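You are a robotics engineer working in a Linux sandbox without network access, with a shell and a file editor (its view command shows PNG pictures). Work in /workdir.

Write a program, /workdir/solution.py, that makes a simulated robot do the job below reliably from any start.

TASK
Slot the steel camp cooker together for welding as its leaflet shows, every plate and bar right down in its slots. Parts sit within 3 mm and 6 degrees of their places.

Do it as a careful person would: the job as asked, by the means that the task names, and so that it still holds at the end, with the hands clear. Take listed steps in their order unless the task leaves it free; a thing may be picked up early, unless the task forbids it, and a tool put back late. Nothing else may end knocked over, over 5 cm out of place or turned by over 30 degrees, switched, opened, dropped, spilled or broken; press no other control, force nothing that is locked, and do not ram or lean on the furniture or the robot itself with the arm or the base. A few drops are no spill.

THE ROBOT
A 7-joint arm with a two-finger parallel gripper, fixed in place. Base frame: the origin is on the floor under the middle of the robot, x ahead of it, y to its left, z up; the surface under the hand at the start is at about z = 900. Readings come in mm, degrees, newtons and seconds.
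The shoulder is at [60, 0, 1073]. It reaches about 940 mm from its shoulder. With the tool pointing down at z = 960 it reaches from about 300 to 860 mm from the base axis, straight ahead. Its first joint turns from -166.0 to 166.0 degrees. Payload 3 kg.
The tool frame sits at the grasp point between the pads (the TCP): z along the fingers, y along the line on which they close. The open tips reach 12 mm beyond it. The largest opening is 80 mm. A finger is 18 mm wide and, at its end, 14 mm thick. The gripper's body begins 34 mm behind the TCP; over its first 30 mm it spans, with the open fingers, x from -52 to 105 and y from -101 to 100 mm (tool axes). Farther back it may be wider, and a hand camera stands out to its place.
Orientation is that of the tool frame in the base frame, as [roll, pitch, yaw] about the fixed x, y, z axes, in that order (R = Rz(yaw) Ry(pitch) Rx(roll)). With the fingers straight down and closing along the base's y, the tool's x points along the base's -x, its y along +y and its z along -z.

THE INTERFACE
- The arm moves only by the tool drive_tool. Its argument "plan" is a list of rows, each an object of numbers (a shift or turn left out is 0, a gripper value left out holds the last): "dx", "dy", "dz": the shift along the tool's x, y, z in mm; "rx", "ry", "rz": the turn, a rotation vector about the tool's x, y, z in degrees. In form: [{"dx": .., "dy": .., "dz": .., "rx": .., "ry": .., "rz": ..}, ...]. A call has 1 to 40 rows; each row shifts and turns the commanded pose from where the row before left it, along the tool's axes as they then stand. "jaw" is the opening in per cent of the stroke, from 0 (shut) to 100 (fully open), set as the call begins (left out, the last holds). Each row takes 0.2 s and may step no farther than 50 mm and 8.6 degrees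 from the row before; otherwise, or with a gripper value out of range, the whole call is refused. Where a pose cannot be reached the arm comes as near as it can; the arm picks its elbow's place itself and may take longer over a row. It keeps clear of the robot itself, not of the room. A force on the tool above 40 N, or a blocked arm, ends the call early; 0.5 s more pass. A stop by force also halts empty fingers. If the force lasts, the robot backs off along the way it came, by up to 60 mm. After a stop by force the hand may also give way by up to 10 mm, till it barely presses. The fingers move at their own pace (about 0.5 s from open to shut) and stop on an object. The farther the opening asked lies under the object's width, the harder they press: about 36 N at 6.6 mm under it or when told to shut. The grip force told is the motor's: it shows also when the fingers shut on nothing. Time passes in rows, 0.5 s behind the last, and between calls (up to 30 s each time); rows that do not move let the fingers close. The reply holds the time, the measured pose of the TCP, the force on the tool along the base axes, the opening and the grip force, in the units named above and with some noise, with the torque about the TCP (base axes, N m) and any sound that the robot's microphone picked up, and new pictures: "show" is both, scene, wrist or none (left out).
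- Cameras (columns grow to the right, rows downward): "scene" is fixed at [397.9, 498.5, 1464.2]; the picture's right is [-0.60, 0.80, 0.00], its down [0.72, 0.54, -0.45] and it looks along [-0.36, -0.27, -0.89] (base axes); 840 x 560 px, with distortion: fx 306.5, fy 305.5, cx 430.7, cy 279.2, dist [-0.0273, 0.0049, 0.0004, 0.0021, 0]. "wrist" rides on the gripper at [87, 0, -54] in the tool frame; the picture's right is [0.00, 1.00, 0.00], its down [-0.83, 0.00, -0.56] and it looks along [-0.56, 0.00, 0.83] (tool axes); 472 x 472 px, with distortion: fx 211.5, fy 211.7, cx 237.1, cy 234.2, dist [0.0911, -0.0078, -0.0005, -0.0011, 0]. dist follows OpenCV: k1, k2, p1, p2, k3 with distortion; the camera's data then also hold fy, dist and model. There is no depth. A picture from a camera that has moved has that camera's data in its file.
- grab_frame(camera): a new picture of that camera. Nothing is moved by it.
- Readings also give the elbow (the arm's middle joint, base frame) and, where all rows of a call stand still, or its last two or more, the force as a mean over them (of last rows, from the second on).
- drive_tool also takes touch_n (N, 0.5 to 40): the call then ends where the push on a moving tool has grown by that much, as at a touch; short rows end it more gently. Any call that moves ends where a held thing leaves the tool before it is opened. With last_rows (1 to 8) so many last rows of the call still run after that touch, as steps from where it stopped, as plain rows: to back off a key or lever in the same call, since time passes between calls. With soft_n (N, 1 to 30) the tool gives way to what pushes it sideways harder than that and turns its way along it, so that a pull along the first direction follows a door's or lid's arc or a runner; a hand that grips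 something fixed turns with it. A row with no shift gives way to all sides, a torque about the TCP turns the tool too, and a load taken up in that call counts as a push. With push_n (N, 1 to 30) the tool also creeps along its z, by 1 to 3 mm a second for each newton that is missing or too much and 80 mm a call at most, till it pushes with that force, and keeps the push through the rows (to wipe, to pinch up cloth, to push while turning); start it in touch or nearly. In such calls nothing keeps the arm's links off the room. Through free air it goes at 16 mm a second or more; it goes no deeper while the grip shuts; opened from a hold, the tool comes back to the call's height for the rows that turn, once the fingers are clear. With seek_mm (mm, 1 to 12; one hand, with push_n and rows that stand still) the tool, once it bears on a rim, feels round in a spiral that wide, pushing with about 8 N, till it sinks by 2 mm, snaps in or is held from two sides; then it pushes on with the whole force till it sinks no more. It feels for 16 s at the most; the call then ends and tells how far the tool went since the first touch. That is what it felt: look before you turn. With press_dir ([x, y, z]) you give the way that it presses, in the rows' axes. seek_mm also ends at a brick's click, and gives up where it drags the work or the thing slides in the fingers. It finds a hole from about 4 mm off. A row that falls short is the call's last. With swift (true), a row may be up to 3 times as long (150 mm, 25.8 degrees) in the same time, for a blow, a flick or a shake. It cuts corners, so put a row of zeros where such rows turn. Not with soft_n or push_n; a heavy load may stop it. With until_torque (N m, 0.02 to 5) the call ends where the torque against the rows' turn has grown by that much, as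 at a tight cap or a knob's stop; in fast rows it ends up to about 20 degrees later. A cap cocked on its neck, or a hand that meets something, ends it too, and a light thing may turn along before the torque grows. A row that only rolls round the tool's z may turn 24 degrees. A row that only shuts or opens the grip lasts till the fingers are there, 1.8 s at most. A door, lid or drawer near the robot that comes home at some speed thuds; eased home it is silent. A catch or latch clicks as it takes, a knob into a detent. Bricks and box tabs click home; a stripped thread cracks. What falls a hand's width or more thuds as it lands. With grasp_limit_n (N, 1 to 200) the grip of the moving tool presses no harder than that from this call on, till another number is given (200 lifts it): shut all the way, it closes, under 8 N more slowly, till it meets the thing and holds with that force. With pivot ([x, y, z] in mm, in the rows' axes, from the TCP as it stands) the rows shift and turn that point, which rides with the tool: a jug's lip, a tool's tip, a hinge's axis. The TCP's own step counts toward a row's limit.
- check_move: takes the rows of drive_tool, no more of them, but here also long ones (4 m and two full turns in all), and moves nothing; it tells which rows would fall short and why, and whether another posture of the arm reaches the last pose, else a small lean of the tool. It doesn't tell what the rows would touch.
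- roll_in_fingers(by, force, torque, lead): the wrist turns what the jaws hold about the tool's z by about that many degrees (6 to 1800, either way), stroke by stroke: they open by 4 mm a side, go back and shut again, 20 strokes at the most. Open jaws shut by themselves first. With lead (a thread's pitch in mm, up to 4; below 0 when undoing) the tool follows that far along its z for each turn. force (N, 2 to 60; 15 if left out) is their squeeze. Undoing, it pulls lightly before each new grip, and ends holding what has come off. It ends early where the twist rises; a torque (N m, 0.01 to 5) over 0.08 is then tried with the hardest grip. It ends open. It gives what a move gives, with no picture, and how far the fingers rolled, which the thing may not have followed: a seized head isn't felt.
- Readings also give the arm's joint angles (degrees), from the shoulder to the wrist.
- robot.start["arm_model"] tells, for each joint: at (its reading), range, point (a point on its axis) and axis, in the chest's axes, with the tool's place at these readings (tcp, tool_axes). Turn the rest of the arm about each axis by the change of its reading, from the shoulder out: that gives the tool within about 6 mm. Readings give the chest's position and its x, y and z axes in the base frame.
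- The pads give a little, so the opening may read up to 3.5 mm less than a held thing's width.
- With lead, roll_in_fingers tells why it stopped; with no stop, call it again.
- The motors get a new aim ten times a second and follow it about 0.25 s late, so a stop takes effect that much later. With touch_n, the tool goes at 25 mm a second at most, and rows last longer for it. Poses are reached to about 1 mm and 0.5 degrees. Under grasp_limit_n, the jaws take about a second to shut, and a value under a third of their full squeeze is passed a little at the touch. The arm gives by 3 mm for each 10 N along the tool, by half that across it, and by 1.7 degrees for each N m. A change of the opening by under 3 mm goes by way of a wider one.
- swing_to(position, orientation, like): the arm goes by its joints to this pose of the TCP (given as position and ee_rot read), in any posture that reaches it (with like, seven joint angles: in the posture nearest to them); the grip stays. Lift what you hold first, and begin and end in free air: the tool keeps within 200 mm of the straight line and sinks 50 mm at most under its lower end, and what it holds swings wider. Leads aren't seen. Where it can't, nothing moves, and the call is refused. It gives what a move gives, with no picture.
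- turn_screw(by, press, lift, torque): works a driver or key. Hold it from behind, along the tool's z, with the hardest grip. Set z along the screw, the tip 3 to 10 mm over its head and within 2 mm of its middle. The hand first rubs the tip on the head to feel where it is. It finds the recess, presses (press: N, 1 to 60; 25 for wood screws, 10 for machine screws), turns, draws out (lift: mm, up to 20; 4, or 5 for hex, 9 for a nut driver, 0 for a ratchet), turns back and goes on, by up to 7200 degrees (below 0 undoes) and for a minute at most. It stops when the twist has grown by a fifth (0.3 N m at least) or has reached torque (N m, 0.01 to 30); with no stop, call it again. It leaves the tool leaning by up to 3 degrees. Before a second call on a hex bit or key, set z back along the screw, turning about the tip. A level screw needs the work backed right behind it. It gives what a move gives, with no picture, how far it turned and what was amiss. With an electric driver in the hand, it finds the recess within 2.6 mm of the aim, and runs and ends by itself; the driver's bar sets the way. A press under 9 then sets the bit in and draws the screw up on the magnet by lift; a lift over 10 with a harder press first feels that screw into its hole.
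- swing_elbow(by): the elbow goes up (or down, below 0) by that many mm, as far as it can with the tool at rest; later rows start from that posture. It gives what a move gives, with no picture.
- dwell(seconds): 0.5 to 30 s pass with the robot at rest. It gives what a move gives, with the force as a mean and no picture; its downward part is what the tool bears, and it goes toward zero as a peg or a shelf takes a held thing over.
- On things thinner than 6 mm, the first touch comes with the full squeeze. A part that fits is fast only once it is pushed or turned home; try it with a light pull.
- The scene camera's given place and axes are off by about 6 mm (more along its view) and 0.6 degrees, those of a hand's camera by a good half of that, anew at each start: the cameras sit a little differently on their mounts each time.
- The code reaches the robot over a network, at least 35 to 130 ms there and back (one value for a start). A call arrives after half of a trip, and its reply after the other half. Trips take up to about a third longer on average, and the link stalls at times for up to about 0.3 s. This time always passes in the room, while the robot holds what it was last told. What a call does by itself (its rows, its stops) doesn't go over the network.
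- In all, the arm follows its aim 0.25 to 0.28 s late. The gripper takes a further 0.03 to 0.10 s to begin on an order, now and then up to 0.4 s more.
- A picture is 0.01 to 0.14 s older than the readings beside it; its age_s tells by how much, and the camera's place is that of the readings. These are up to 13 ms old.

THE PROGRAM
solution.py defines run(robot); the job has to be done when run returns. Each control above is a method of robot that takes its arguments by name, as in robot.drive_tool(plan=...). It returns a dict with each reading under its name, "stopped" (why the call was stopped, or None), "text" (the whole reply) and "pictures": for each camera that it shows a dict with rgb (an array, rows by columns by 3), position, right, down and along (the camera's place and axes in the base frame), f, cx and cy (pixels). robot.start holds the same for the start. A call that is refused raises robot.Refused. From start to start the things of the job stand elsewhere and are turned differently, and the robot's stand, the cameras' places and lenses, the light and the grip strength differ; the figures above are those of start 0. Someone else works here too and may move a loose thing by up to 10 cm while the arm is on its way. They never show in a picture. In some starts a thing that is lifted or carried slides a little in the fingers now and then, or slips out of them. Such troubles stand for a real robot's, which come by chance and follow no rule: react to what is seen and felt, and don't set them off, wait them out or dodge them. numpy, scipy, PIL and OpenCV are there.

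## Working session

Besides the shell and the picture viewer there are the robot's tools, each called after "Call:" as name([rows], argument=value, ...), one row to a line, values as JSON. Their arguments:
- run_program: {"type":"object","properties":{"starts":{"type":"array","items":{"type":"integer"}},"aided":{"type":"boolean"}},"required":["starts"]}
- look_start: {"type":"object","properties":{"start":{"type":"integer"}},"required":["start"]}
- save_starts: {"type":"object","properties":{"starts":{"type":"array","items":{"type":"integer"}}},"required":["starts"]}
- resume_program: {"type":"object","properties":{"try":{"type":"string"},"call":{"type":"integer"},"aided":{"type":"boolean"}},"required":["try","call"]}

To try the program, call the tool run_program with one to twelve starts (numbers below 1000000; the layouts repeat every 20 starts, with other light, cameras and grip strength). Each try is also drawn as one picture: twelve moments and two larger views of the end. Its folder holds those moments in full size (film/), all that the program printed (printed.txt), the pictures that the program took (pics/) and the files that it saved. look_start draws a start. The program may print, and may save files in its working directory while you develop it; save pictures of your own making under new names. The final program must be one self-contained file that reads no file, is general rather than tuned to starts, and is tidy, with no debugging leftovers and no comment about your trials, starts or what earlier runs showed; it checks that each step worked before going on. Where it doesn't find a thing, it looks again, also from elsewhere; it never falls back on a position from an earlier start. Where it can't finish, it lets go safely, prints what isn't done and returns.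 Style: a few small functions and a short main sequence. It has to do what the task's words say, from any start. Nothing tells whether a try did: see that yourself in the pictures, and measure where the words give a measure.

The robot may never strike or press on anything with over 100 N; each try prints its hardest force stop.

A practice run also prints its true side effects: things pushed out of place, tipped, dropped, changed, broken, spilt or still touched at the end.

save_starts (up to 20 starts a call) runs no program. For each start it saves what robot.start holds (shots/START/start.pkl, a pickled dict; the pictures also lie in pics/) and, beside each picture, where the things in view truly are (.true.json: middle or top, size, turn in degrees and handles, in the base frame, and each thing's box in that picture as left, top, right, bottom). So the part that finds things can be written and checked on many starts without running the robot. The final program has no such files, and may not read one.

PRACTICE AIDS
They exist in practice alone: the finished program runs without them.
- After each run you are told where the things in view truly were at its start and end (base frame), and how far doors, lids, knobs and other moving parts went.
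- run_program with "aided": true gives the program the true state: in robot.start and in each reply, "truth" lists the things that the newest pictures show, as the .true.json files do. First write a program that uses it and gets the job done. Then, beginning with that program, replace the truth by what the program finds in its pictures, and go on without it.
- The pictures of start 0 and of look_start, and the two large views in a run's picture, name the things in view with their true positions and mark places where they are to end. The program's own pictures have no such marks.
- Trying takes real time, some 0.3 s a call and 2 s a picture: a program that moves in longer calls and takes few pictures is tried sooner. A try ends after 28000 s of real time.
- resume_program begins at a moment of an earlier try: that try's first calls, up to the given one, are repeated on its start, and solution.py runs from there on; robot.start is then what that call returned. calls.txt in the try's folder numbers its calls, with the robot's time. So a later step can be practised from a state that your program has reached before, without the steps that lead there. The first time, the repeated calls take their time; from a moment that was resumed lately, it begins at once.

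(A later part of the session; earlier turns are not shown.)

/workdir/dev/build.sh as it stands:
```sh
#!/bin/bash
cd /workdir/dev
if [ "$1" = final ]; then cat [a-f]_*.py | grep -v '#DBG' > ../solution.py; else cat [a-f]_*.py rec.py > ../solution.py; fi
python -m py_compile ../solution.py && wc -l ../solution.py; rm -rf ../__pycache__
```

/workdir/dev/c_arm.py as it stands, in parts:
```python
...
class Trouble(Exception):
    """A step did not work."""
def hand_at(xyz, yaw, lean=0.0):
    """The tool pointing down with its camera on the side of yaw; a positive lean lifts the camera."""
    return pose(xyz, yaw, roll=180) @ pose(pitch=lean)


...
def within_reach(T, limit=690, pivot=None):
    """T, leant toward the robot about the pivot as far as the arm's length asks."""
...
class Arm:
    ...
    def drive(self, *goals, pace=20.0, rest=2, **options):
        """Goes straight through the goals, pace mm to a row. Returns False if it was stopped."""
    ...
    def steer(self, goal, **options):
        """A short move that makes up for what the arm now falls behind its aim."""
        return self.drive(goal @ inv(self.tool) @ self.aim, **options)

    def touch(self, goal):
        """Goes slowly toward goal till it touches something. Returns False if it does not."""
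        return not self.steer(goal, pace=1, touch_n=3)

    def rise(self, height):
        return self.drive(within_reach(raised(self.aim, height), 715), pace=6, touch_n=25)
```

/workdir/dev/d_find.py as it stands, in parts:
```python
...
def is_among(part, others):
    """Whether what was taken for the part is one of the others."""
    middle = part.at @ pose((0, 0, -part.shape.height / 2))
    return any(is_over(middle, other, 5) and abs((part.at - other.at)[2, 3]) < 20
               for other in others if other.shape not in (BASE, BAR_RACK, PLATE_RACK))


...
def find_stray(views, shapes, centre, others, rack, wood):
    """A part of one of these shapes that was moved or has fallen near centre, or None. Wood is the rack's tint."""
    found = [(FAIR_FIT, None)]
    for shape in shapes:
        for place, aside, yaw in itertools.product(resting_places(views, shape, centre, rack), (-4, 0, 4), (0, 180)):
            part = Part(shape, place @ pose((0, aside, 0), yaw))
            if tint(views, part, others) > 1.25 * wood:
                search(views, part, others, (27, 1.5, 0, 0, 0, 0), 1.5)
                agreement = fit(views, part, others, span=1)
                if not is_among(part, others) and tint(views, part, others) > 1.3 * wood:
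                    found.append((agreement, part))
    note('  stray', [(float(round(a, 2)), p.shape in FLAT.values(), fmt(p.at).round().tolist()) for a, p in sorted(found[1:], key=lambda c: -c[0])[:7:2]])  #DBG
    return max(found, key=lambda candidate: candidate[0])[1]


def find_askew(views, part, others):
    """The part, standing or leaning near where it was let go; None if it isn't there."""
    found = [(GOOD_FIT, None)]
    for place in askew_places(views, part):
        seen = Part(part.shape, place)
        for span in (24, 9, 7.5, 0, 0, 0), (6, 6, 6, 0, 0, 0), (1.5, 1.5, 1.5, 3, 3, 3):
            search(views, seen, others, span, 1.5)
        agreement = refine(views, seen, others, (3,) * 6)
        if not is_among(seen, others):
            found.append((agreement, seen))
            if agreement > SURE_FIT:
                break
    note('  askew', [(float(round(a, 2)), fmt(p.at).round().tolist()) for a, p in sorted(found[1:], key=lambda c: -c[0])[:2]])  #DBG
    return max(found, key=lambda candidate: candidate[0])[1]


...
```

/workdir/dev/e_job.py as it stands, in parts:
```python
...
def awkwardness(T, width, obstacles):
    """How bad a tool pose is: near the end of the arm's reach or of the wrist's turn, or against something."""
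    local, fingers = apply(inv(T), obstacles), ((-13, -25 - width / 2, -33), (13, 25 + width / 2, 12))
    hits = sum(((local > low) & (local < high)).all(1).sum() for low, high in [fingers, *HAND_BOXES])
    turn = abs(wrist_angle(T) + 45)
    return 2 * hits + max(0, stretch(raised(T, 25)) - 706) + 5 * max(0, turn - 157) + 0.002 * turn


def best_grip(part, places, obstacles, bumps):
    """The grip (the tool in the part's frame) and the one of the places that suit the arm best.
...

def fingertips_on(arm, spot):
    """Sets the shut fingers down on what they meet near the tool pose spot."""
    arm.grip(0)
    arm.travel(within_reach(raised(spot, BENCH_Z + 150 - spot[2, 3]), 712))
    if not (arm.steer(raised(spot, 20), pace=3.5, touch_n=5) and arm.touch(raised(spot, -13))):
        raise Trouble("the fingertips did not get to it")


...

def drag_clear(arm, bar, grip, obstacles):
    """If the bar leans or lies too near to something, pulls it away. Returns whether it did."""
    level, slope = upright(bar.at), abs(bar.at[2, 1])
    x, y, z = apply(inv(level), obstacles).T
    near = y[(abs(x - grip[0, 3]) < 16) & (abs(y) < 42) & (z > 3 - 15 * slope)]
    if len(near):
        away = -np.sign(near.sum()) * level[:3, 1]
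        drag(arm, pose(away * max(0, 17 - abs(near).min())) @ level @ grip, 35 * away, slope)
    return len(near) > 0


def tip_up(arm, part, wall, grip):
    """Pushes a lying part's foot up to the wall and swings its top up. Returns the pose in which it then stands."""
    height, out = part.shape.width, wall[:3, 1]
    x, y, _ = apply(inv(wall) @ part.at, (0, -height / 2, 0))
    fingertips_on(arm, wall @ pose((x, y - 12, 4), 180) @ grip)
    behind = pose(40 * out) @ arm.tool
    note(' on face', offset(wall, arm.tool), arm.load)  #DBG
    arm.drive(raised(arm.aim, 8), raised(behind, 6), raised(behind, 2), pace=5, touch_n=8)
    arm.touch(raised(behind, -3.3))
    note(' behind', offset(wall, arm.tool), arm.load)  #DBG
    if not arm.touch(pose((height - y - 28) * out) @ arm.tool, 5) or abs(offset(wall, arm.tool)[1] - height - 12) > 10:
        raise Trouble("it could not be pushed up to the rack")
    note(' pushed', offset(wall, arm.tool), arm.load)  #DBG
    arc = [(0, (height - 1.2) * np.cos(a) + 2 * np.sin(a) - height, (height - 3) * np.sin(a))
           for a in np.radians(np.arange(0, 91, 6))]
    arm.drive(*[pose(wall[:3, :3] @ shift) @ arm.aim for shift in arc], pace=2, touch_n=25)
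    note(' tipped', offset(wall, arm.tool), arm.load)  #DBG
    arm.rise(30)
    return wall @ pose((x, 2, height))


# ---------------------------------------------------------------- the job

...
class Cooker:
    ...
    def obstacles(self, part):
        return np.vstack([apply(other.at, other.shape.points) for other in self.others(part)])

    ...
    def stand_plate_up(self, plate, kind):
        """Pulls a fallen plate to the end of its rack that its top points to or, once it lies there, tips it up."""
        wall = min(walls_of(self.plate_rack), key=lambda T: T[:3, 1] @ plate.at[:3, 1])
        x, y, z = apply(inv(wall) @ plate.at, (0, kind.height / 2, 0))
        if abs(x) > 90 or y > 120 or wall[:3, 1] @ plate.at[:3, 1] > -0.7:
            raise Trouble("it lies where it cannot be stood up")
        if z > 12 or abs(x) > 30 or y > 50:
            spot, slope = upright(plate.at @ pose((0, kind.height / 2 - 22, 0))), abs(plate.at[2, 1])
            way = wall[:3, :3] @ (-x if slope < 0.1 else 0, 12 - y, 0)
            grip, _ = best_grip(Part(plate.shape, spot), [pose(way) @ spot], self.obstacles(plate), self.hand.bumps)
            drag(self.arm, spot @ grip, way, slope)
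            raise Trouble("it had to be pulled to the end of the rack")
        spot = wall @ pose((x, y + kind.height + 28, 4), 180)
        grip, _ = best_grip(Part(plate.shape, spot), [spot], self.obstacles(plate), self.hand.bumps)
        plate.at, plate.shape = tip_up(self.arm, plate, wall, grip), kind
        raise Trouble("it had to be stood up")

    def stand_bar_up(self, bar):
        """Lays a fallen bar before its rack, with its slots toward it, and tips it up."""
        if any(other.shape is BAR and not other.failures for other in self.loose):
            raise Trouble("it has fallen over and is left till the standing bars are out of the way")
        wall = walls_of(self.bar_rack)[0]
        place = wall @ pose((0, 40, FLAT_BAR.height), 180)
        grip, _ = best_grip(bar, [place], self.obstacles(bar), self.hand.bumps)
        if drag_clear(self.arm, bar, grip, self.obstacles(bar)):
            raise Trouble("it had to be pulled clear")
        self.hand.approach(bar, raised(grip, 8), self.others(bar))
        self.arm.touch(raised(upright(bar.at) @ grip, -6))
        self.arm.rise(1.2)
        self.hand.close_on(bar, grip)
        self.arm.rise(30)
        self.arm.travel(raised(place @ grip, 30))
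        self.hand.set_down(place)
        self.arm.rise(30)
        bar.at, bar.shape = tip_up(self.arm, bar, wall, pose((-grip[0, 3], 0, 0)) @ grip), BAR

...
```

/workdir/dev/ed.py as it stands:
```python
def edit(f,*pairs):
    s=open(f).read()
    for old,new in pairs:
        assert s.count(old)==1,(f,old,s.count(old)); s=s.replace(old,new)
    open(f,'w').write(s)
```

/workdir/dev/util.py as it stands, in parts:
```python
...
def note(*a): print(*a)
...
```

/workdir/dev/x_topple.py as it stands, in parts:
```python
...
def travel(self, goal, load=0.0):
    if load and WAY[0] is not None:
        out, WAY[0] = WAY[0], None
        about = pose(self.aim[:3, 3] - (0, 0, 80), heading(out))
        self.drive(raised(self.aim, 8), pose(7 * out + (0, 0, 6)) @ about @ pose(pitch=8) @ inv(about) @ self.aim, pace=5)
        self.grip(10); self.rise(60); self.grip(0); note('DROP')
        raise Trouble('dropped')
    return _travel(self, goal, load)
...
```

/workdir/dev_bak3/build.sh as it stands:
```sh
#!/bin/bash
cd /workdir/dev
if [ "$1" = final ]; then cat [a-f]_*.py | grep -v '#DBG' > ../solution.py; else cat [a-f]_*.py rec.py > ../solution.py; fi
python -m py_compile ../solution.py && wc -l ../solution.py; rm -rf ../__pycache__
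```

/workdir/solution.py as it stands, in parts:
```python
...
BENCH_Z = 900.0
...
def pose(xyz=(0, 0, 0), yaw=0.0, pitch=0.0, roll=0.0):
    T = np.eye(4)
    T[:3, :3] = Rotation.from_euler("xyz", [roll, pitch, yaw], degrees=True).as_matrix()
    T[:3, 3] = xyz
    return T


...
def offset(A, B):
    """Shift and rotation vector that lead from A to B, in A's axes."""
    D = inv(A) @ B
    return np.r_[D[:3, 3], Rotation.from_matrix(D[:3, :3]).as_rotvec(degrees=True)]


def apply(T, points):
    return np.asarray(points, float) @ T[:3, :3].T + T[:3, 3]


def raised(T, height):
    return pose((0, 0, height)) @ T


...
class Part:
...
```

```bash
cd /workdir/dev; python - <<'E'
from ed import edit
edit('c_arm.py',("def touch(self, goal):","def touch(self, goal, force=3):"),("pace=1, touch_n=3)","pace=1, touch_n=force)"))
E
tail -qn 8 ../runs/023_start*/notes.txt | cut -c1-160; python -m pyflakes ../solution.py 2>&1 | head; ./build.sh; (cat x_topple.py; echo "TOPPLE=dict(firstplate=1,ventplate=-1,doorplate=1)") >> ../solution.py
```

```text
 TRUE 72 (array([ -3., 165., -32.]), 90)
  askew [(0.45, [537.0, 100.0, 1016.0, 34.0, 0.0, 90.0]), (0.36, [540.0, 97.0, 1010.0, 40.0, -0.0, 90.0])]
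  stray [(0.5, True, [392.0, 97.0, 904.0, 0.0, 0.0, -91.0]), (0.47, True, [386.0, 97.0, 904.0, 0.0, 0.0, -91.0]), (0.43, True, [392.0, 120.0, 904.0, -0.0, -0.0,
 found True [392.35  97.16 904.     0.02   0.05 -90.96]
 plan 0.2648440215507653 [  0.   0.   9. 180.   0. -90.]
  STOP stopped in row 17: the force on the tool changed by as much as [ 348.8   98.1  916.3 -180.    -0.1 -179.9] [-0.5  -0.1   0.6   0.02  0.    0.02]
 on face [  -2.2   110.43   16.3  -127.07 -127.39   -0.11] [-0.5  -0.1   0.6   0.02  0.    0.02]
 behind [  -2.53  149.93   16.   -127.07 -127.39   -0.11] [ 0.07  0.04 -0.2  -0.02 -0.01  0.01]
 TRUE 72 (array([ -1., 169., -32.]), 90)
  askew [(0.41, [199.0, 420.0, 1040.0, 5.0, 2.0, 134.0]), (0.37, [238.0, 450.0, 1014.0, 35.0, -0.0, 135.0])]
  stray [(0.65, True, [136.0, 348.0, 904.0, -0.0, 0.0, -45.0]), (0.55, True, [132.0, 344.0, 904.0, -0.0, 0.0, -45.0]), (0.49, True, [116.0, 360.0, 903.0, -0.0, 
 found True [135.78 347.72 903.69  -0.04   0.07 -45.14]
 plan 0.34738748374349643 [  0.   0.   9. 180.   0. -90.]
  STOP stopped in row 21: the force on the tool changed by as much as [ 104.8  317.2  916.2 -180.     0.1 -135.2] [ 0.6  -0.7   0.    0.    0.01 -0.01]
 on face [ -0.55 110.97  16.2  127.3  127.16  -0.11] [ 0.6  -0.7   0.    0.    0.01 -0.01]
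 behind [ -0.5  150.14  13.9  127.25 127.11  -0.  ] [ 0.3   0.11 -0.12 -0.03  0.01 -0.01]
python3.13: No module named pyflakes
1191 ../solution.py
```

Call:
run_program(starts=[60,53], aided=true)

```text
start 60: the program ran to its end; ended at 1313 s after 534 calls; force stops 0; side effects: none; picture: runs/024_start60/film.png
truly, at the start (base frame, mm): cooker base middle [437.0, 383.0, 913.0], turned 128.0 degrees; fire grate middle [424.0, 135.0, 915.0], turned -142.0 degrees; side plate middle [196.0, 408.0, 960.0], turned -45.0 degrees; side plate middle [238.0, 450.0, 960.0], turned -45.0 degrees; door plate middle [281.0, 493.0, 954.0], turned -45.0 degrees; vent plate middle [323.0, 535.0, 954.0], turned -45.0 degrees; pot bar middle [532.0, 192.0, 919.0], turned -45.0 degrees; pot bar middle [567.0, 228.0, 919.0], turned -45.0 degrees; pot bar middle [602.0, 263.0, 919.0], turned -45.0 degrees; cooker leaflet middle [664.0, 606.0, 1220.0], turned -46.0 degrees
truly, at the end (base frame, mm): cooker base middle [437.0, 383.0, 913.0], turned 128.0 degrees; fire grate middle [424.0, 135.0, 915.0], turned -142.0 degrees; side plate middle [471.0, 339.0, 971.0], turned -142.0 degrees; side plate middle [403.0, 426.0, 971.0], turned -142.0 degrees; door plate middle [281.0, 493.0, 954.0], turned -45.0 degrees; vent plate middle [371.0, 583.0, 902.0], turned -45.0 degrees; pot bar middle [532.0, 192.0, 919.0], turned -45.0 degrees; pot bar middle [567.0, 228.0, 919.0], turned -45.0 degrees; pot bar middle [602.0, 263.0, 919.0], turned -45.0 degrees; cooker leaflet middle [664.0, 606.0, 1220.0], turned -46.0 degrees
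first side plate: dropped
first side plate: it had to be stood up
second side plate: it had to be stood up
second side plate: it had to be stood up
second side plate: it had to be stood up
vent plate: dropped
vent plate: it had to be stood up
vent plate: it is no longer where it was
vent plate: it is no longer where it was
vent plate: the hand met something
vent plate: it is no longer where it was
vent plate: it had to be stood up
vent plate: it is no longer where it was
vent plate: it is no longer where it was
vent plate: it is no longer where it was
Stopped because the vent plate could not be put in. Not done: vent plate, door plate.

start 53: the program ran to its end; ended at 757 s after 296 calls; force stops 0; side effects: none; picture: runs/024_start53/film.png
truly, at the start (base frame, mm): cooker base middle [534.0, -98.0, 913.0], turned -83.0 degrees; fire grate middle [740.0, -58.0, 915.0], turned -111.0 degrees; side plate middle [477.0, 100.0, 960.0], turned -90.0 degrees; side plate middle [537.0, 100.0, 960.0], turned -90.0 degrees; door plate middle [597.0, 100.0, 954.0], turned -90.0 degrees; vent plate middle [657.0, 100.0, 954.0], turned -90.0 degrees; pot bar middle [562.0, -290.0, 919.0], turned -90.0 degrees; pot bar middle [612.0, -290.0, 919.0], turned -90.0 degrees; pot bar middle [662.0, -290.0, 919.0], turned -90.0 degrees
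truly, at the end (base frame, mm): cooker base middle [534.0, -98.0, 913.0], turned -83.0 degrees; fire grate middle [740.0, -58.0, 915.0], turned -111.0 degrees; side plate middle [398.0, 100.0, 902.0], turned -90.0 degrees; side plate middle [527.0, -43.0, 971.0], turned -174.0 degrees; door plate middle [597.0, 100.0, 954.0], turned -90.0 degrees; vent plate middle [657.0, 100.0, 954.0], turned -90.0 degrees; pot bar middle [562.0, -290.0, 919.0], turned -90.0 degrees; pot bar middle [612.0, -290.0, 919.0], turned -90.0 degrees; pot bar middle [662.0, -290.0, 919.0], turned -90.0 degrees
truly, parts that move: left workbench drawer slides from 0 (shut) to 415 (open) mm: 0 at the start, 0 to 0 on the way, 0 at the end
first side plate: dropped
first side plate: it could not be pushed up to the rack
second side plate: it is not to be seen where it can be picked up
second side plate: it is not to be seen where it can be picked up
second side plate: it is not to be seen where it can be picked up
second side plate: it is not to be seen where it can be picked up
second side plate: it is not to be seen where it can be picked up
second side plate: it is not to be seen where it can be picked up
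second side plate: it is not to be seen where it can be picked up
second side plate: it is not to be seen where it can be picked up
second side plate: it is not to be seen where it can be picked up
second side plate: it is not to be seen where it can be picked up
Stopped because the second side plate could not be put in. Not done: second side plate, vent plate, door plate.
```

```bash
cd /workdir/dev; grep -h "TRUE\|found\|plan\|on face\|behind\|pushed\|tipped\|TROUBLE\|dragged" ../runs/024_start60/notes.txt | tr -s ' ' | cut -c1-110; echo; grep -h "TRUE\|found\|stray\|on face\|behind\|pushed\|tipped\|dragged" ../runs/024_start53/notes.txt | tr -s ' ' | cut -c1-130 | head -11
```

```text
 plan 0.15258018349595698 [ 0. 0. -24. 180. 0. 180.]
TROUBLE dropped 54
 TRUE 72 (array([ -2., 171., -32.]), 90)
 found True [139.32 350.21 904.08 0.09 0. -45.03]
 plan 0.34509090607647025 [ 0. 0. 9. 180. 0. -90.]
 on face [ -1.42 106.45 16.4 -127.13 -127.33 -0.11] [-0.7 -0.3 1. -0.02 0. -0.04]
 behind [ -2.33 146.25 13.5 -127.13 -127.33 -0.11] [-0.08 0.12 0.24 -0.03 0.01 0.03]
 pushed [ -2.18 122.57 13.9 -127.13 -127.33 -0.11] [-0.3 -0.6 1.8 0. 0.03 0. ]
 tipped [ -1.32 13.18 122.2 -127.13 -127.33 -0.11] [-0.09 -0.58 -0.45 -0.02 0.02 0. ]
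TROUBLE it had to be stood up 85
 plan 0.15904382208745188 [ 0. 0. -24. 180. 0. 180.]
 TRUE 137 (array([ -2., 165., -32.]), 90)
 found True [137.76 348.68 904.41 0.03 -0. -45.16]
 plan 0.34616074029049626 [ 0. 0. 9. 180. 0. -90.]
 on face [ -1.29 109.56 16.3 -126.98 -127.18 -0.44] [-0.7 -0.2 -0.7 0.01 0.03 0.02]
 behind [ -2.41 148.3 13.2 -126.98 -127.18 -0.44] [ 0.06 -0.23 0.15 0. 0.01 -0.02]
 pushed [ -2.6 120.02 13.3 -126.98 -127.18 -0.44] [-0.6 -0.6 0.3 0. -0.02 -0.01]
 tipped [ -1.53 11.69 122.2 -126.98 -127.18 -0.44] [-0.29 -0.05 0.16 0.04 0. -0.01]
TROUBLE it had to be stood up 150
 TRUE 168 (array([ -2., 164., -32.]), 90)
 found True [139.14 349.91 904.71 -0.05 0.05 -45.15]
 plan 0.3451447812863428 [ 0. 0. 9. 180. 0. -90.]
 on face [ -1.49 107.79 16.2 -127.62 -126.94 0. ] [ 0.4 -0.2 1.1 -0.01 -0.01 -0.01]
 behind [ -2.26 147.88 12.9 -127.62 -126.94 0. ] [ 0.36 0.18 -0.32 -0.02 -0.01 0. ]
 pushed [ -2.18 121.29 12.1 -127.62 -126.94 0. ] [-0.1 -0.1 -0.1 0.01 0.02 0.03]
 tipped [ -1.95 11.27 121.7 -127.62 -126.94 0. ] [-0.07 0.09 0. -0.02 0. 0.01]
TROUBLE it had to be stood up 181
 TRUE 199 (array([ -2., 164., -32.]), 90)
 found True [140.77 351.77 904.33 -0.02 0.01 -45.05]
 plan 0.34403231194274986 [ 0. 0. 9. 180. 0. -90.]
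 on face [ -0.85 105.18 16.4 127.35 127.11 -0.11] [-0.1 -1.4 2.6 -0.04 0.04 0. ]
 behind [ -1.12 145.34 13.2 127.21 126.75 0.44] [-0.07 0.17 0.01 -0.02 -0.01 0.01]
 pushed [ -1.25 120.24 13.6 127.21 126.75 0.44] [-0.9 -1. 0.1 -0.03 0.03 -0.01]
 tipped [ -1.52 10.42 123.3 127.09 127.07 0.44] [-1.21 1.02 2.67 -0.02 -0.04 -0.02]
TROUBLE it had to be stood up 212
 TRUE 230 (array([ -2., 110., 22.]), 0)
 found False [ 182.52 392.92 1011.77 0.06 -0.03 134.77]
 plan 0.12729856132953069 [ 0. 0. -24. 180. 0. 180.]
 plan 0.1286187364687688 [ 0. 0. -24. 180. 0. 180.]
TROUBLE dropped 310
 TRUE 328 (array([ 0., -161., -32.]), 90)
 found True [374.05 586.49 904.39 0.03 -0.06 134.74]
 plan 0.24103949463851176 [ 0. 0. 9. 180. 0. 90.]
 on face [ -1.02 91.28 16.3 127.5 -126.86 0. ] [ 0.4 -0.5 0.6 -0.01 -0.01 -0.04]
 behind [ -1.94 131.93 12.7 127.5 -126.86 0. ] [-0.09 0.05 0.31 0. 0. 0.01]
 pushed [ -1.65 108.39 12.4 127.5 -126.86 0. ] [-0.3 1. -0.3 0.03 0.03 0.01]
 tipped [ -2.38 10.17 109.2 127.5 -126.86 0. ] [-0.15 -0.07 -0.18 0.01 -0.03 -0.02]
TROUBLE it had to be stood up 341
 TRUE 359 (array([ 0., -157., -32.]), 90)
 found False [317.1 556.9 952.87 -3.05 0.04 -45.19]
 plan 234.21841405781487 [ 0. 0. -18.4 180. -14. 0. ]
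TROUBLE it is no longer where it was 364
 TRUE 382 (array([ 0., -157., -32.]), 90)
 found False [336.69 535.9 952.57 -2.64 -0.63 -45.46]
 plan 247.36912628453067 [ 0. 0. -16. 180. -20. 180.]
TROUBLE it is no longer where it was 387
 TRUE 405 (array([ 0., -157., -32.]), 90)
 found False [325.11 532.54 935.65 0.13 1.11 -45.46]
 plan 278.47313624768907 [ 0. 0. -18.4 180. -14. 180. ]
TROUBLE the hand met something 411
 TRUE 429 (array([ 0., -157., -32.]), 90)
 found False [325.14 532.62 935.38 0.45 0.66 -45.57]
 plan 298.745582118443 [ 0. 0. -18.4 180. 14. 180. ]
TROUBLE it is no longer where it was 434
 TRUE 452 (array([ 0., -157., -32.]), 90)
 found True [371.44 583.6 904.46 0.16 0.04 134.82]
 plan 0.2412755076163037 [ 0. 0. 9. 180. 0. 90.]
 on face [ -0.3 87.46 16.3 126.95 -127.41 -0. ] [-0.5 0. 0.3 0.01 -0.01 -0.01]
 behind [ -0.23 128.54 13.2 127. -127.46 -0.11] [-0.02 -0.24 0.12 0.01 0.04 0. ]
 pushed [ -0.38 108.53 13. 127. -127.46 -0.11] [ 0.2 1.4 -0.2 0. -0.02 0.02]
 tipped [ -1.53 10.31 110.4 127. -127.46 -0.11] [ 0.19 -0.16 0.06 0.02 -0.01 -0.03]
TROUBLE it had to be stood up 465
 TRUE 483 (array([ 0., -157., -32.]), 90)
 found False [325.79 555.48 968.76 2.02 0.64 -45.17]
 plan 123.89313704032874 [ 0. 0. -18.4 180. 14. 180. ]
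TROUBLE it is no longer where it was 488
 TRUE 506 (array([ 0., -157., -32.]), 90)
 found False [328.21 545.14 952.78 3.5 0.09 -45.18]
 plan 257.4503699715027 [ 0. 0. -16. 180. 20. 180.]
TROUBLE it is no longer where it was 511
 TRUE 529 (array([ 0., -157., -32.]), 90)
 found False [322.99 549.59 953.18 -4.02 0.22 -45.28]
 plan 244.64917971752132 [ 0. 0. -16. 180. 20. 180.]
TROUBLE it is no longer where it was 534

 TRUE 72 (array([ -0., 170., -32.]), 90)
 stray [(0.55, True, [387.0, 101.0, 904.0, -0.0, 0.0, -90.0]), (0.48, True, [381.0, 101.0, 904.0, -0.0, 0.0, -90.0]), (0.44, True,
 found True [387.15 100.84 903.74 -0.03 0.12 -90.43]
 on face [ 0.39 116.67 16.2 127.37 127.09 -0.11] [ 0.7 -0.2 0.1 -0.02 0. 0.02]
 behind [ 1.37 154.57 22.3 127.37 127.09 -0.11] [ 0.14 -0.04 0.24 0.03 0.01 0.03]
TROUBLE it could not be pushed up to the rack 82
 TRUE 134 (array([ -0., 170., -32.]), 90)
 stray [(0.33, True, [418.0, 130.0, 904.0, 0.0, -0.0, -1.0]), (0.33, True, [345.0, 101.0, 904.0, 0.0, -0.0, 90.0]), (0.33, True, [
 TRUE 152 (array([ -0., 170., -32.]), 90)
 stray [(0.39, True, [341.0, 101.0, 904.0, -0.0, 0.0, 90.0]), (0.34, True, [334.0, 101.0, 904.0, 0.0, 0.0, 89.0]), (0.26, True, [4
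 TRUE 170 (array([ -0., 170., -32.]), 90)
```

```bash
cd /workdir/dev; python - <<'E'
from ed import edit
edit('c_arm.py',("def touch(self, goal, force=3):","def touch(self, goal):"),("pace=1, touch_n=force)","pace=1, touch_n=3)"))
edit('d_find.py',("(27, 1.5, 0, 0, 0, 0)","(27, 12 if shape in FLAT_PLATES else 1.5, 0, 0, 0, 0)"),
("        if not is_among(seen, others):\n","        if seen.at[2, 3] > part.shape.top - 12 and not is_among(seen, others):\n"))
s=open('e_job.py').read()
a=s.index("def fingertips_on"); b=s.index("def drag_clear")
s=s[:a]+'''def fingertips_to(arm, spot):
    """Brings the shut fingers down to the tool pose spot."""
    arm.grip(0)
    arm.travel(within_reach(raised(spot, BENCH_Z + 150 - spot[2, 3]), 712))
    if not arm.steer(within_reach(spot, 715), pace=3.5, touch_n=5):
        raise Trouble("the fingertips did not get to it")


def drag(arm, spot, way, slope):
    """Presses the fingertips on a part at the spot and pulls it by the level shift way, and down its slope."""
    fingertips_to(arm, raised(spot, 20))
    if not arm.touch(raised(arm.tool, -33)):
        raise Trouble("the fingertips did not feel it")
    pressed = raised(arm.aim, -3)
    arm.drive(pressed, pose(way - (0, 0, 0.75 * slope * norm(way))) @ pressed, pace=2, touch_n=25)
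    note(' dragged', arm.load)  #DBG


'''+s[b:]
a=s.index("def tip_up"); b=s.index("# ---------------------------------------------------------------- the job")
s=s[:a]+'''def tip_up(arm, part, wall, obstacles):
    """Presses a lying part's foot against the wall and swings its top up. Returns the pose in which it then stands."""
    height = part.shape.width
    x, y, _ = apply(inv(wall) @ part.at, (0, -height / 2, 0))
    hands = [hand_at((0, 0, 0), 90 * side, side * lean) @ pose((9 * side, 0, -12)) for side in (1, -1) for lean in (0, 7, 14)]
    hand = min(hands, key=lambda hand: awkwardness(wall @ pose((x, y + 15, 2)) @ hand, 0, obstacles))
    fingertips_to(arm, wall @ pose((x, y + 15, 8)) @ hand)
    arm.steer(wall @ pose((x, y + 8, 3)) @ hand, pace=2, touch_n=5)
    hand = hand @ inv(arm.tool) @ arm.aim
    arc = [(x, (height - 2.5) * np.cos(a) + 1.5 * np.sin(a), (height - 3.5) * np.sin(a) + np.cos(a))
           for a in np.radians(np.arange(0, 91, 6))]
    if not arm.drive(*[wall @ pose(point) @ hand for point in [(x, y + 4, 1), *arc]], pace=2, touch_n=35):
        raise Trouble("it could not be tipped up")
    note(' tipped', offset(wall, arm.tool)[:3], arm.load)  #DBG
    arm.rise(30)
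    return wall @ pose((x, 2, height))


'''+s[b:]
open('e_job.py','w').write(s)
edit('e_job.py',('''        spot = wall @ pose((x, y + kind.height + 28, 4), 180)
        grip, _ = best_grip(Part(plate.shape, spot), [spot], self.obstacles(plate), self.hand.bumps)
        plate.at, plate.shape = tip_up(self.arm, plate, wall, grip), kind
''','''        plate.at, plate.shape = tip_up(self.arm, plate, wall, self.obstacles(plate)), kind
'''),("tip_up(self.arm, bar, wall, pose((-grip[0, 3], 0, 0)) @ grip)","tip_up(self.arm, bar, wall, self.obstacles(bar))"))
E
python - <<'E'
import sys; sys.path.insert(0,'/workdir/dev')
from util import *
for side in (1,-1):
    h=hand_at((0,0,0),90*side,side*14)@pose((9*side,0,-12)); print(apply(h,[(0,0,0),(9,0,12),(-9,0,12),(87,0,-54),(0,0,-200)]).round(1).tolist())
E
./build.sh; (cat x_topple.py; echo "TOPPLE=dict(firstplate=1,ventplate=-1,doorplate=1)") >> ../solution.py
```

```text
[[-0.0, 5.8, 13.8], [0.0, 17.5, 4.4], [0.0, 0.0, 0.0], [0.0, 77.2, 87.3], [-0.0, -42.6, 207.9]]
[[0.0, 5.8, 13.8], [0.0, 0.0, 0.0], [-0.0, 17.5, 4.4], [0.0, -91.6, 45.2], [0.0, -42.6, 207.9]]
1188 ../solution.py
```

Call:
run_program(starts=[60,53], aided=true)

```text
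start 60: the program ran to its end; ended at 937 s after 348 calls; force stops 0; side effects: none; picture: runs/025_start60/film.png
truly, at the start (base frame, mm): cooker base middle [437.0, 383.0, 913.0], turned 128.0 degrees; fire grate middle [424.0, 135.0, 915.0], turned -142.0 degrees; side plate middle [196.0, 408.0, 960.0], turned -45.0 degrees; side plate middle [238.0, 450.0, 960.0], turned -45.0 degrees; door plate middle [281.0, 493.0, 954.0], turned -45.0 degrees; vent plate middle [323.0, 535.0, 954.0], turned -45.0 degrees; pot bar middle [532.0, 192.0, 919.0], turned -45.0 degrees; pot bar middle [567.0, 228.0, 919.0], turned -45.0 degrees; pot bar middle [602.0, 263.0, 919.0], turned -45.0 degrees; cooker leaflet middle [664.0, 606.0, 1220.0], turned -46.0 degrees
truly, at the end (base frame, mm): cooker base middle [437.0, 383.0, 913.0], turned 128.0 degrees; fire grate middle [424.0, 135.0, 915.0], turned -142.0 degrees; side plate middle [138.0, 359.0, 902.0], turned -43.0 degrees; side plate middle [403.0, 426.0, 971.0], turned -142.0 degrees; door plate middle [281.0, 493.0, 954.0], turned -45.0 degrees; vent plate middle [323.0, 535.0, 954.0], turned -45.0 degrees; pot bar middle [532.0, 192.0, 919.0], turned -45.0 degrees; pot bar middle [567.0, 228.0, 919.0], turned -45.0 degrees; pot bar middle [602.0, 263.0, 919.0], turned -45.0 degrees
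first side plate: dropped
first side plate: the fingertips did not feel it
second side plate: the fingertips did not feel it
second side plate: it is not to be seen where it can be picked up
second side plate: the fingertips did not feel it
second side plate: the fingertips did not feel it
second side plate: the fingertips did not feel it
second side plate: the fingertips did not feel it
second side plate: the fingertips did not feel it
second side plate: the fingertips did not feel it
second side plate: the fingertips did not feel it
second side plate: the fingertips did not feel it
Stopped because the second side plate could not be put in. Not done: second side plate, vent plate, door plate.

start 53: the program ran to its end; ended at 1226 s after 427 calls; force stops 0; side effects: none; picture: runs/025_start53/film.png
truly, at the start (base frame, mm): cooker base middle [534.0, -98.0, 913.0], turned -83.0 degrees; fire grate middle [740.0, -58.0, 915.0], turned -111.0 degrees; side plate middle [477.0, 100.0, 960.0], turned -90.0 degrees; side plate middle [537.0, 100.0, 960.0], turned -90.0 degrees; door plate middle [597.0, 100.0, 954.0], turned -90.0 degrees; vent plate middle [657.0, 100.0, 954.0], turned -90.0 degrees; pot bar middle [562.0, -290.0, 919.0], turned -90.0 degrees; pot bar middle [612.0, -290.0, 919.0], turned -90.0 degrees; pot bar middle [662.0, -290.0, 919.0], turned -90.0 degrees
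truly, at the end (base frame, mm): cooker base middle [534.0, -98.0, 913.0], turned -83.0 degrees; fire grate middle [740.0, -58.0, 915.0], turned -111.0 degrees; side plate middle [540.0, -152.0, 971.0], turned -174.0 degrees; side plate middle [527.0, -43.0, 971.0], turned -173.0 degrees; door plate middle [597.0, 100.0, 954.0], turned -90.0 degrees; vent plate middle [725.0, 101.0, 902.0], turned -90.0 degrees; pot bar middle [562.0, -290.0, 919.0], turned -90.0 degrees; pot bar middle [612.0, -290.0, 919.0], turned -90.0 degrees; pot bar middle [662.0, -290.0, 919.0], turned -90.0 degrees; cooker leaflet middle [944.0, -95.0, 1220.0], turned -90.0 degrees
first side plate: dropped
first side plate: it had to be stood up
vent plate: dropped
vent plate: it had to be stood up
vent plate: it had to be stood up
vent plate: it had to be stood up
vent plate: it had to be stood up
vent plate: it had to be stood up
vent plate: it had to be stood up
vent plate: it had to be stood up
vent plate: it had to be stood up
vent plate: it had to be stood up
Stopped because the vent plate could not be put in. Not done: vent plate, door plate.
```

```bash
cd /workdir/dev; ls; wc -l *.py | tail -50; for s in 60 53; do echo == $s; grep -h "TRUE\|found\|plan\|tipped\|TROUBLE\|dragged" ../runs/025_start$s/notes.txt | cut -c1-220 | head -50; done
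```

```text
a_geom.py
b_vis.py
build.sh
c_arm.py
d_find.py
e_job.py
ed.py
mv.py
rec.py
show.py
t1.py
t10.py
t11.py
t12.py
t13.py
t14.py
t15.py
t16.py
t17.py
t18.py
t2.py
t20.py
t21.py
t22.py
t23.py
t24.py
t25.py
t26.py
t27.py
t28.py
t29.py
t3.py
t30.py
t31.py
t32.py
t33.py
t34.py
t35.py
t4.py
t5.py
t6.py
t7.py
t8.py
t9.py
util.py
vis.py
x_drop.py
x_flat.py
x_plate.py
x_topple.py
   170 a_geom.py
   146 b_vis.py
   134 c_arm.py
   233 d_find.py
   475 e_job.py
     5 ed.py
    40 mv.py
    30 rec.py
     9 show.py
    17 t1.py
     9 t10.py
    14 t11.py
    21 t12.py
    11 t13.py
     7 t14.py
    13 t15.py
    11 t16.py
    23 t17.py
     4 t18.py
    28 t2.py
     7 t20.py
    10 t21.py
    20 t22.py
     4 t23.py
    19 t24.py
    13 t25.py
    16 t26.py
     9 t27.py
    22 t28.py
     5 t29.py
    20 t3.py
    16 t30.py
    21 t31.py
     9 t32.py
     6 t33.py
    13 t34.py
    24 t35.py
    15 t4.py
    13 t5.py
     3 t6.py
    18 t7.py
    10 t8.py
    16 t9.py
    48 util.py
    22 vis.py
    22 x_drop.py
    87 x_flat.py
    23 x_plate.py
    24 x_topple.py
  1935 total
== 60
 plan 0.1525497455134877 [  0.   0. -24. 180.   0. 180.]
TROUBLE dropped 54
 TRUE 72 (array([  5., 166., -32.]), 90)
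 found True [136.32 356.65 917.82  18.53  -0.49 -43.74]
 plan 0.2968619345005722 [  0.   0.   9. 180.   0. -90.]
TROUBLE the fingertips did not feel it 78
 plan 0.15888456422751973 [  0.   0. -24. 180.   0. 180.]
 TRUE 132 (array([  5., 166., -32.]), 90)
 found True [137.3  355.82 918.07  18.5   -0.04 -44.94]
 plan 0.30121275086792537 [  0.   0.   9. 180.   0. -90.]
TROUBLE the fingertips did not feel it 138
 TRUE 156 (array([  5., 166., -32.]), 90)
TROUBLE it is not to be seen where it can be picked up 156
 TRUE 174 (array([  5., 166., -32.]), 90)
 found True [136.52 356.51 918.35  18.51  -0.38 -43.86]
 plan 0.2973255520694227 [  0.   0.   9. 180.   0. -90.]
TROUBLE the fingertips did not feel it 180
 TRUE 198 (array([  5., 166., -32.]), 90)
 found True [137.34 355.69 917.98  18.51  -0.03 -44.99]
 plan 0.30138812420255806 [  0.   0.   9. 180.   0. -90.]
TROUBLE the fingertips did not feel it 204
 TRUE 222 (array([  5., 166., -32.]), 90)
 found True [136.78 356.22 918.78  18.45  -0.18 -44.43]
 plan 0.2994926518463953 [  0.   0.   9. 180.   0. -90.]
TROUBLE the fingertips did not feel it 228
 TRUE 246 (array([  5., 166., -32.]), 90)
 found True [135.93 357.07 918.63  18.47  -0.56 -43.3 ]
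 plan 0.2954315813359085 [  0.   0.   9. 180.   0. -90.]
TROUBLE the fingertips did not feel it 252
 TRUE 270 (array([  5., 166., -32.]), 90)
 found True [137.28 355.71 918.2   18.52  -0.05 -44.94]
 plan 0.3011770135106526 [  0.   0.   9. 180.   0. -90.]
TROUBLE the fingertips did not feel it 276
 TRUE 294 (array([  5., 166., -32.]), 90)
 found True [136.37 355.83 917.96  18.48  -0.29 -44.22]
 plan 0.2986790716663522 [  0.   0.   9. 180.   0. -90.]
TROUBLE the fingertips did not feel it 300
 TRUE 318 (array([  5., 166., -32.]), 90)
 found True [136.69 356.7  918.08  18.53  -0.45 -43.77]
 plan 0.2968471583861765 [  0.   0.   9. 180.   0. -90.]
TROUBLE the fingertips did not feel it 324
 TRUE 342 (array([  5., 166., -32.]), 90)
 found True [137.28 355.69 918.04  18.49  -0.1  -44.78]
 plan 0.3005335804311986 [  0.   0.   9. 180.   0. -90.]
TROUBLE the fingertips did not feel it 348
== 53
 plan 0.12929900486160376 [  0.   0. -24. 180.   0. 180.]
TROUBLE dropped 54
 TRUE 72 (array([ -0., 166., -32.]), 90)
 found True [400.6  100.07 903.35   0.17   0.1  -90.1 ]
 tipped [ -0.52   7.18 125.  ] [-1.49 -0.2   5.69  0.04 -0.01  0.04]
TROUBLE it had to be stood up 82
 plan 0.1325323633083974 [  0.   0. -24. 180.   0. 180.]
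 TRUE 129 (array([ -0., 110.,  22.]), 0)
 found False [ 456.36  100.35 1009.56    0.05    0.09   90.06]
 plan 0.10340304754300826 [  0.   0. -24. 180.   0. 180.]
 plan 0.19376878454772772 [  0.   0. -24. 180.   0. 180.]
TROUBLE dropped 175
 TRUE 193 (array([   1., -159.,  -32.]), 90)
 found True [726.05 100.67 903.2   -0.04  -0.03  89.9 ]
 tipped [ -0.17   9.72 109.4 ] [ 0.13  0.52 -0.17 -0.02 -0.01 -0.03]
TROUBLE it had to be stood up 203
 TRUE 221 (array([   1., -158.,  -32.]), 90)
 found True [724.82 100.85 903.55   0.01  -0.03  89.99]
 tipped [  0.33   9.82 109.4 ] [-0.15 -0.09 -0.05  0.    0.03  0.01]
TROUBLE it had to be stood up 231
 TRUE 249 (array([   1., -158.,  -32.]), 90)
 found True [724.9  101.06 903.61   0.02  -0.02  90.07]
 tipped [ -1.47  10.52 108.7 ] [0.06 0.39 0.16 0.02 0.   0.01]
TROUBLE it had to be stood up 259
 TRUE 277 (array([   1., -158.,  -32.]), 90)
 found True [724.99 100.8  903.56   0.03  -0.01  90.03]
 tipped [ -1.07  10.92 108.8 ] [-0.11  0.12 -0.58  0.01  0.   -0.03]
TROUBLE it had to be stood up 287
 TRUE 305 (array([   1., -158.,  -32.]), 90)
 found True [724.71 100.92 903.92  -0.01  -0.    90.11]
 tipped [  0.03  10.32 110.6 ] [-0.23 -0.21 -0.33 -0.01  0.    0.03]
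TROUBLE it had to be stood up 315
 TRUE 333 (array([   1., -158.,  -32.]), 90)
 found True [724.85 101.03 903.84  -0.06  -0.01  90.14]
 tipped [ -1.87   9.42 108.8 ] [-0.15  0.08 -0.27  0.01  0.02 -0.02]
TROUBLE it had to be stood up 343
 TRUE 361 (array([   1., -158.,  -32.]), 90)
 found True [724.93 101.1  903.95   0.04  -0.03  90.14]
 tipped [ -0.37  10.72 108.8 ] [-0.19 -0.16 -0.01 -0.01 -0.05  0.  ]
TROUBLE it had to be stood up 371
 TRUE 389 (array([   1., -158.,  -32.]), 90)
 found True [725.06 100.94 903.39  -0.03  -0.05  90.03]
 tipped [  0.33  10.62 109.3 ] [-0.37 -0.14 -0.14  0.04 -0.02 -0.01]
TROUBLE it had to be stood up 399
 TRUE 417 (array([   1., -158.,  -32.]), 90)
 found True [724.93 100.79 903.46  -0.04  -0.04  89.99]
 tipped [ -1.27  11.12 110.  ] [-0.12 -0.2   0.17  0.03  0.03  0.01]
TROUBLE it had to be stood up 427
```

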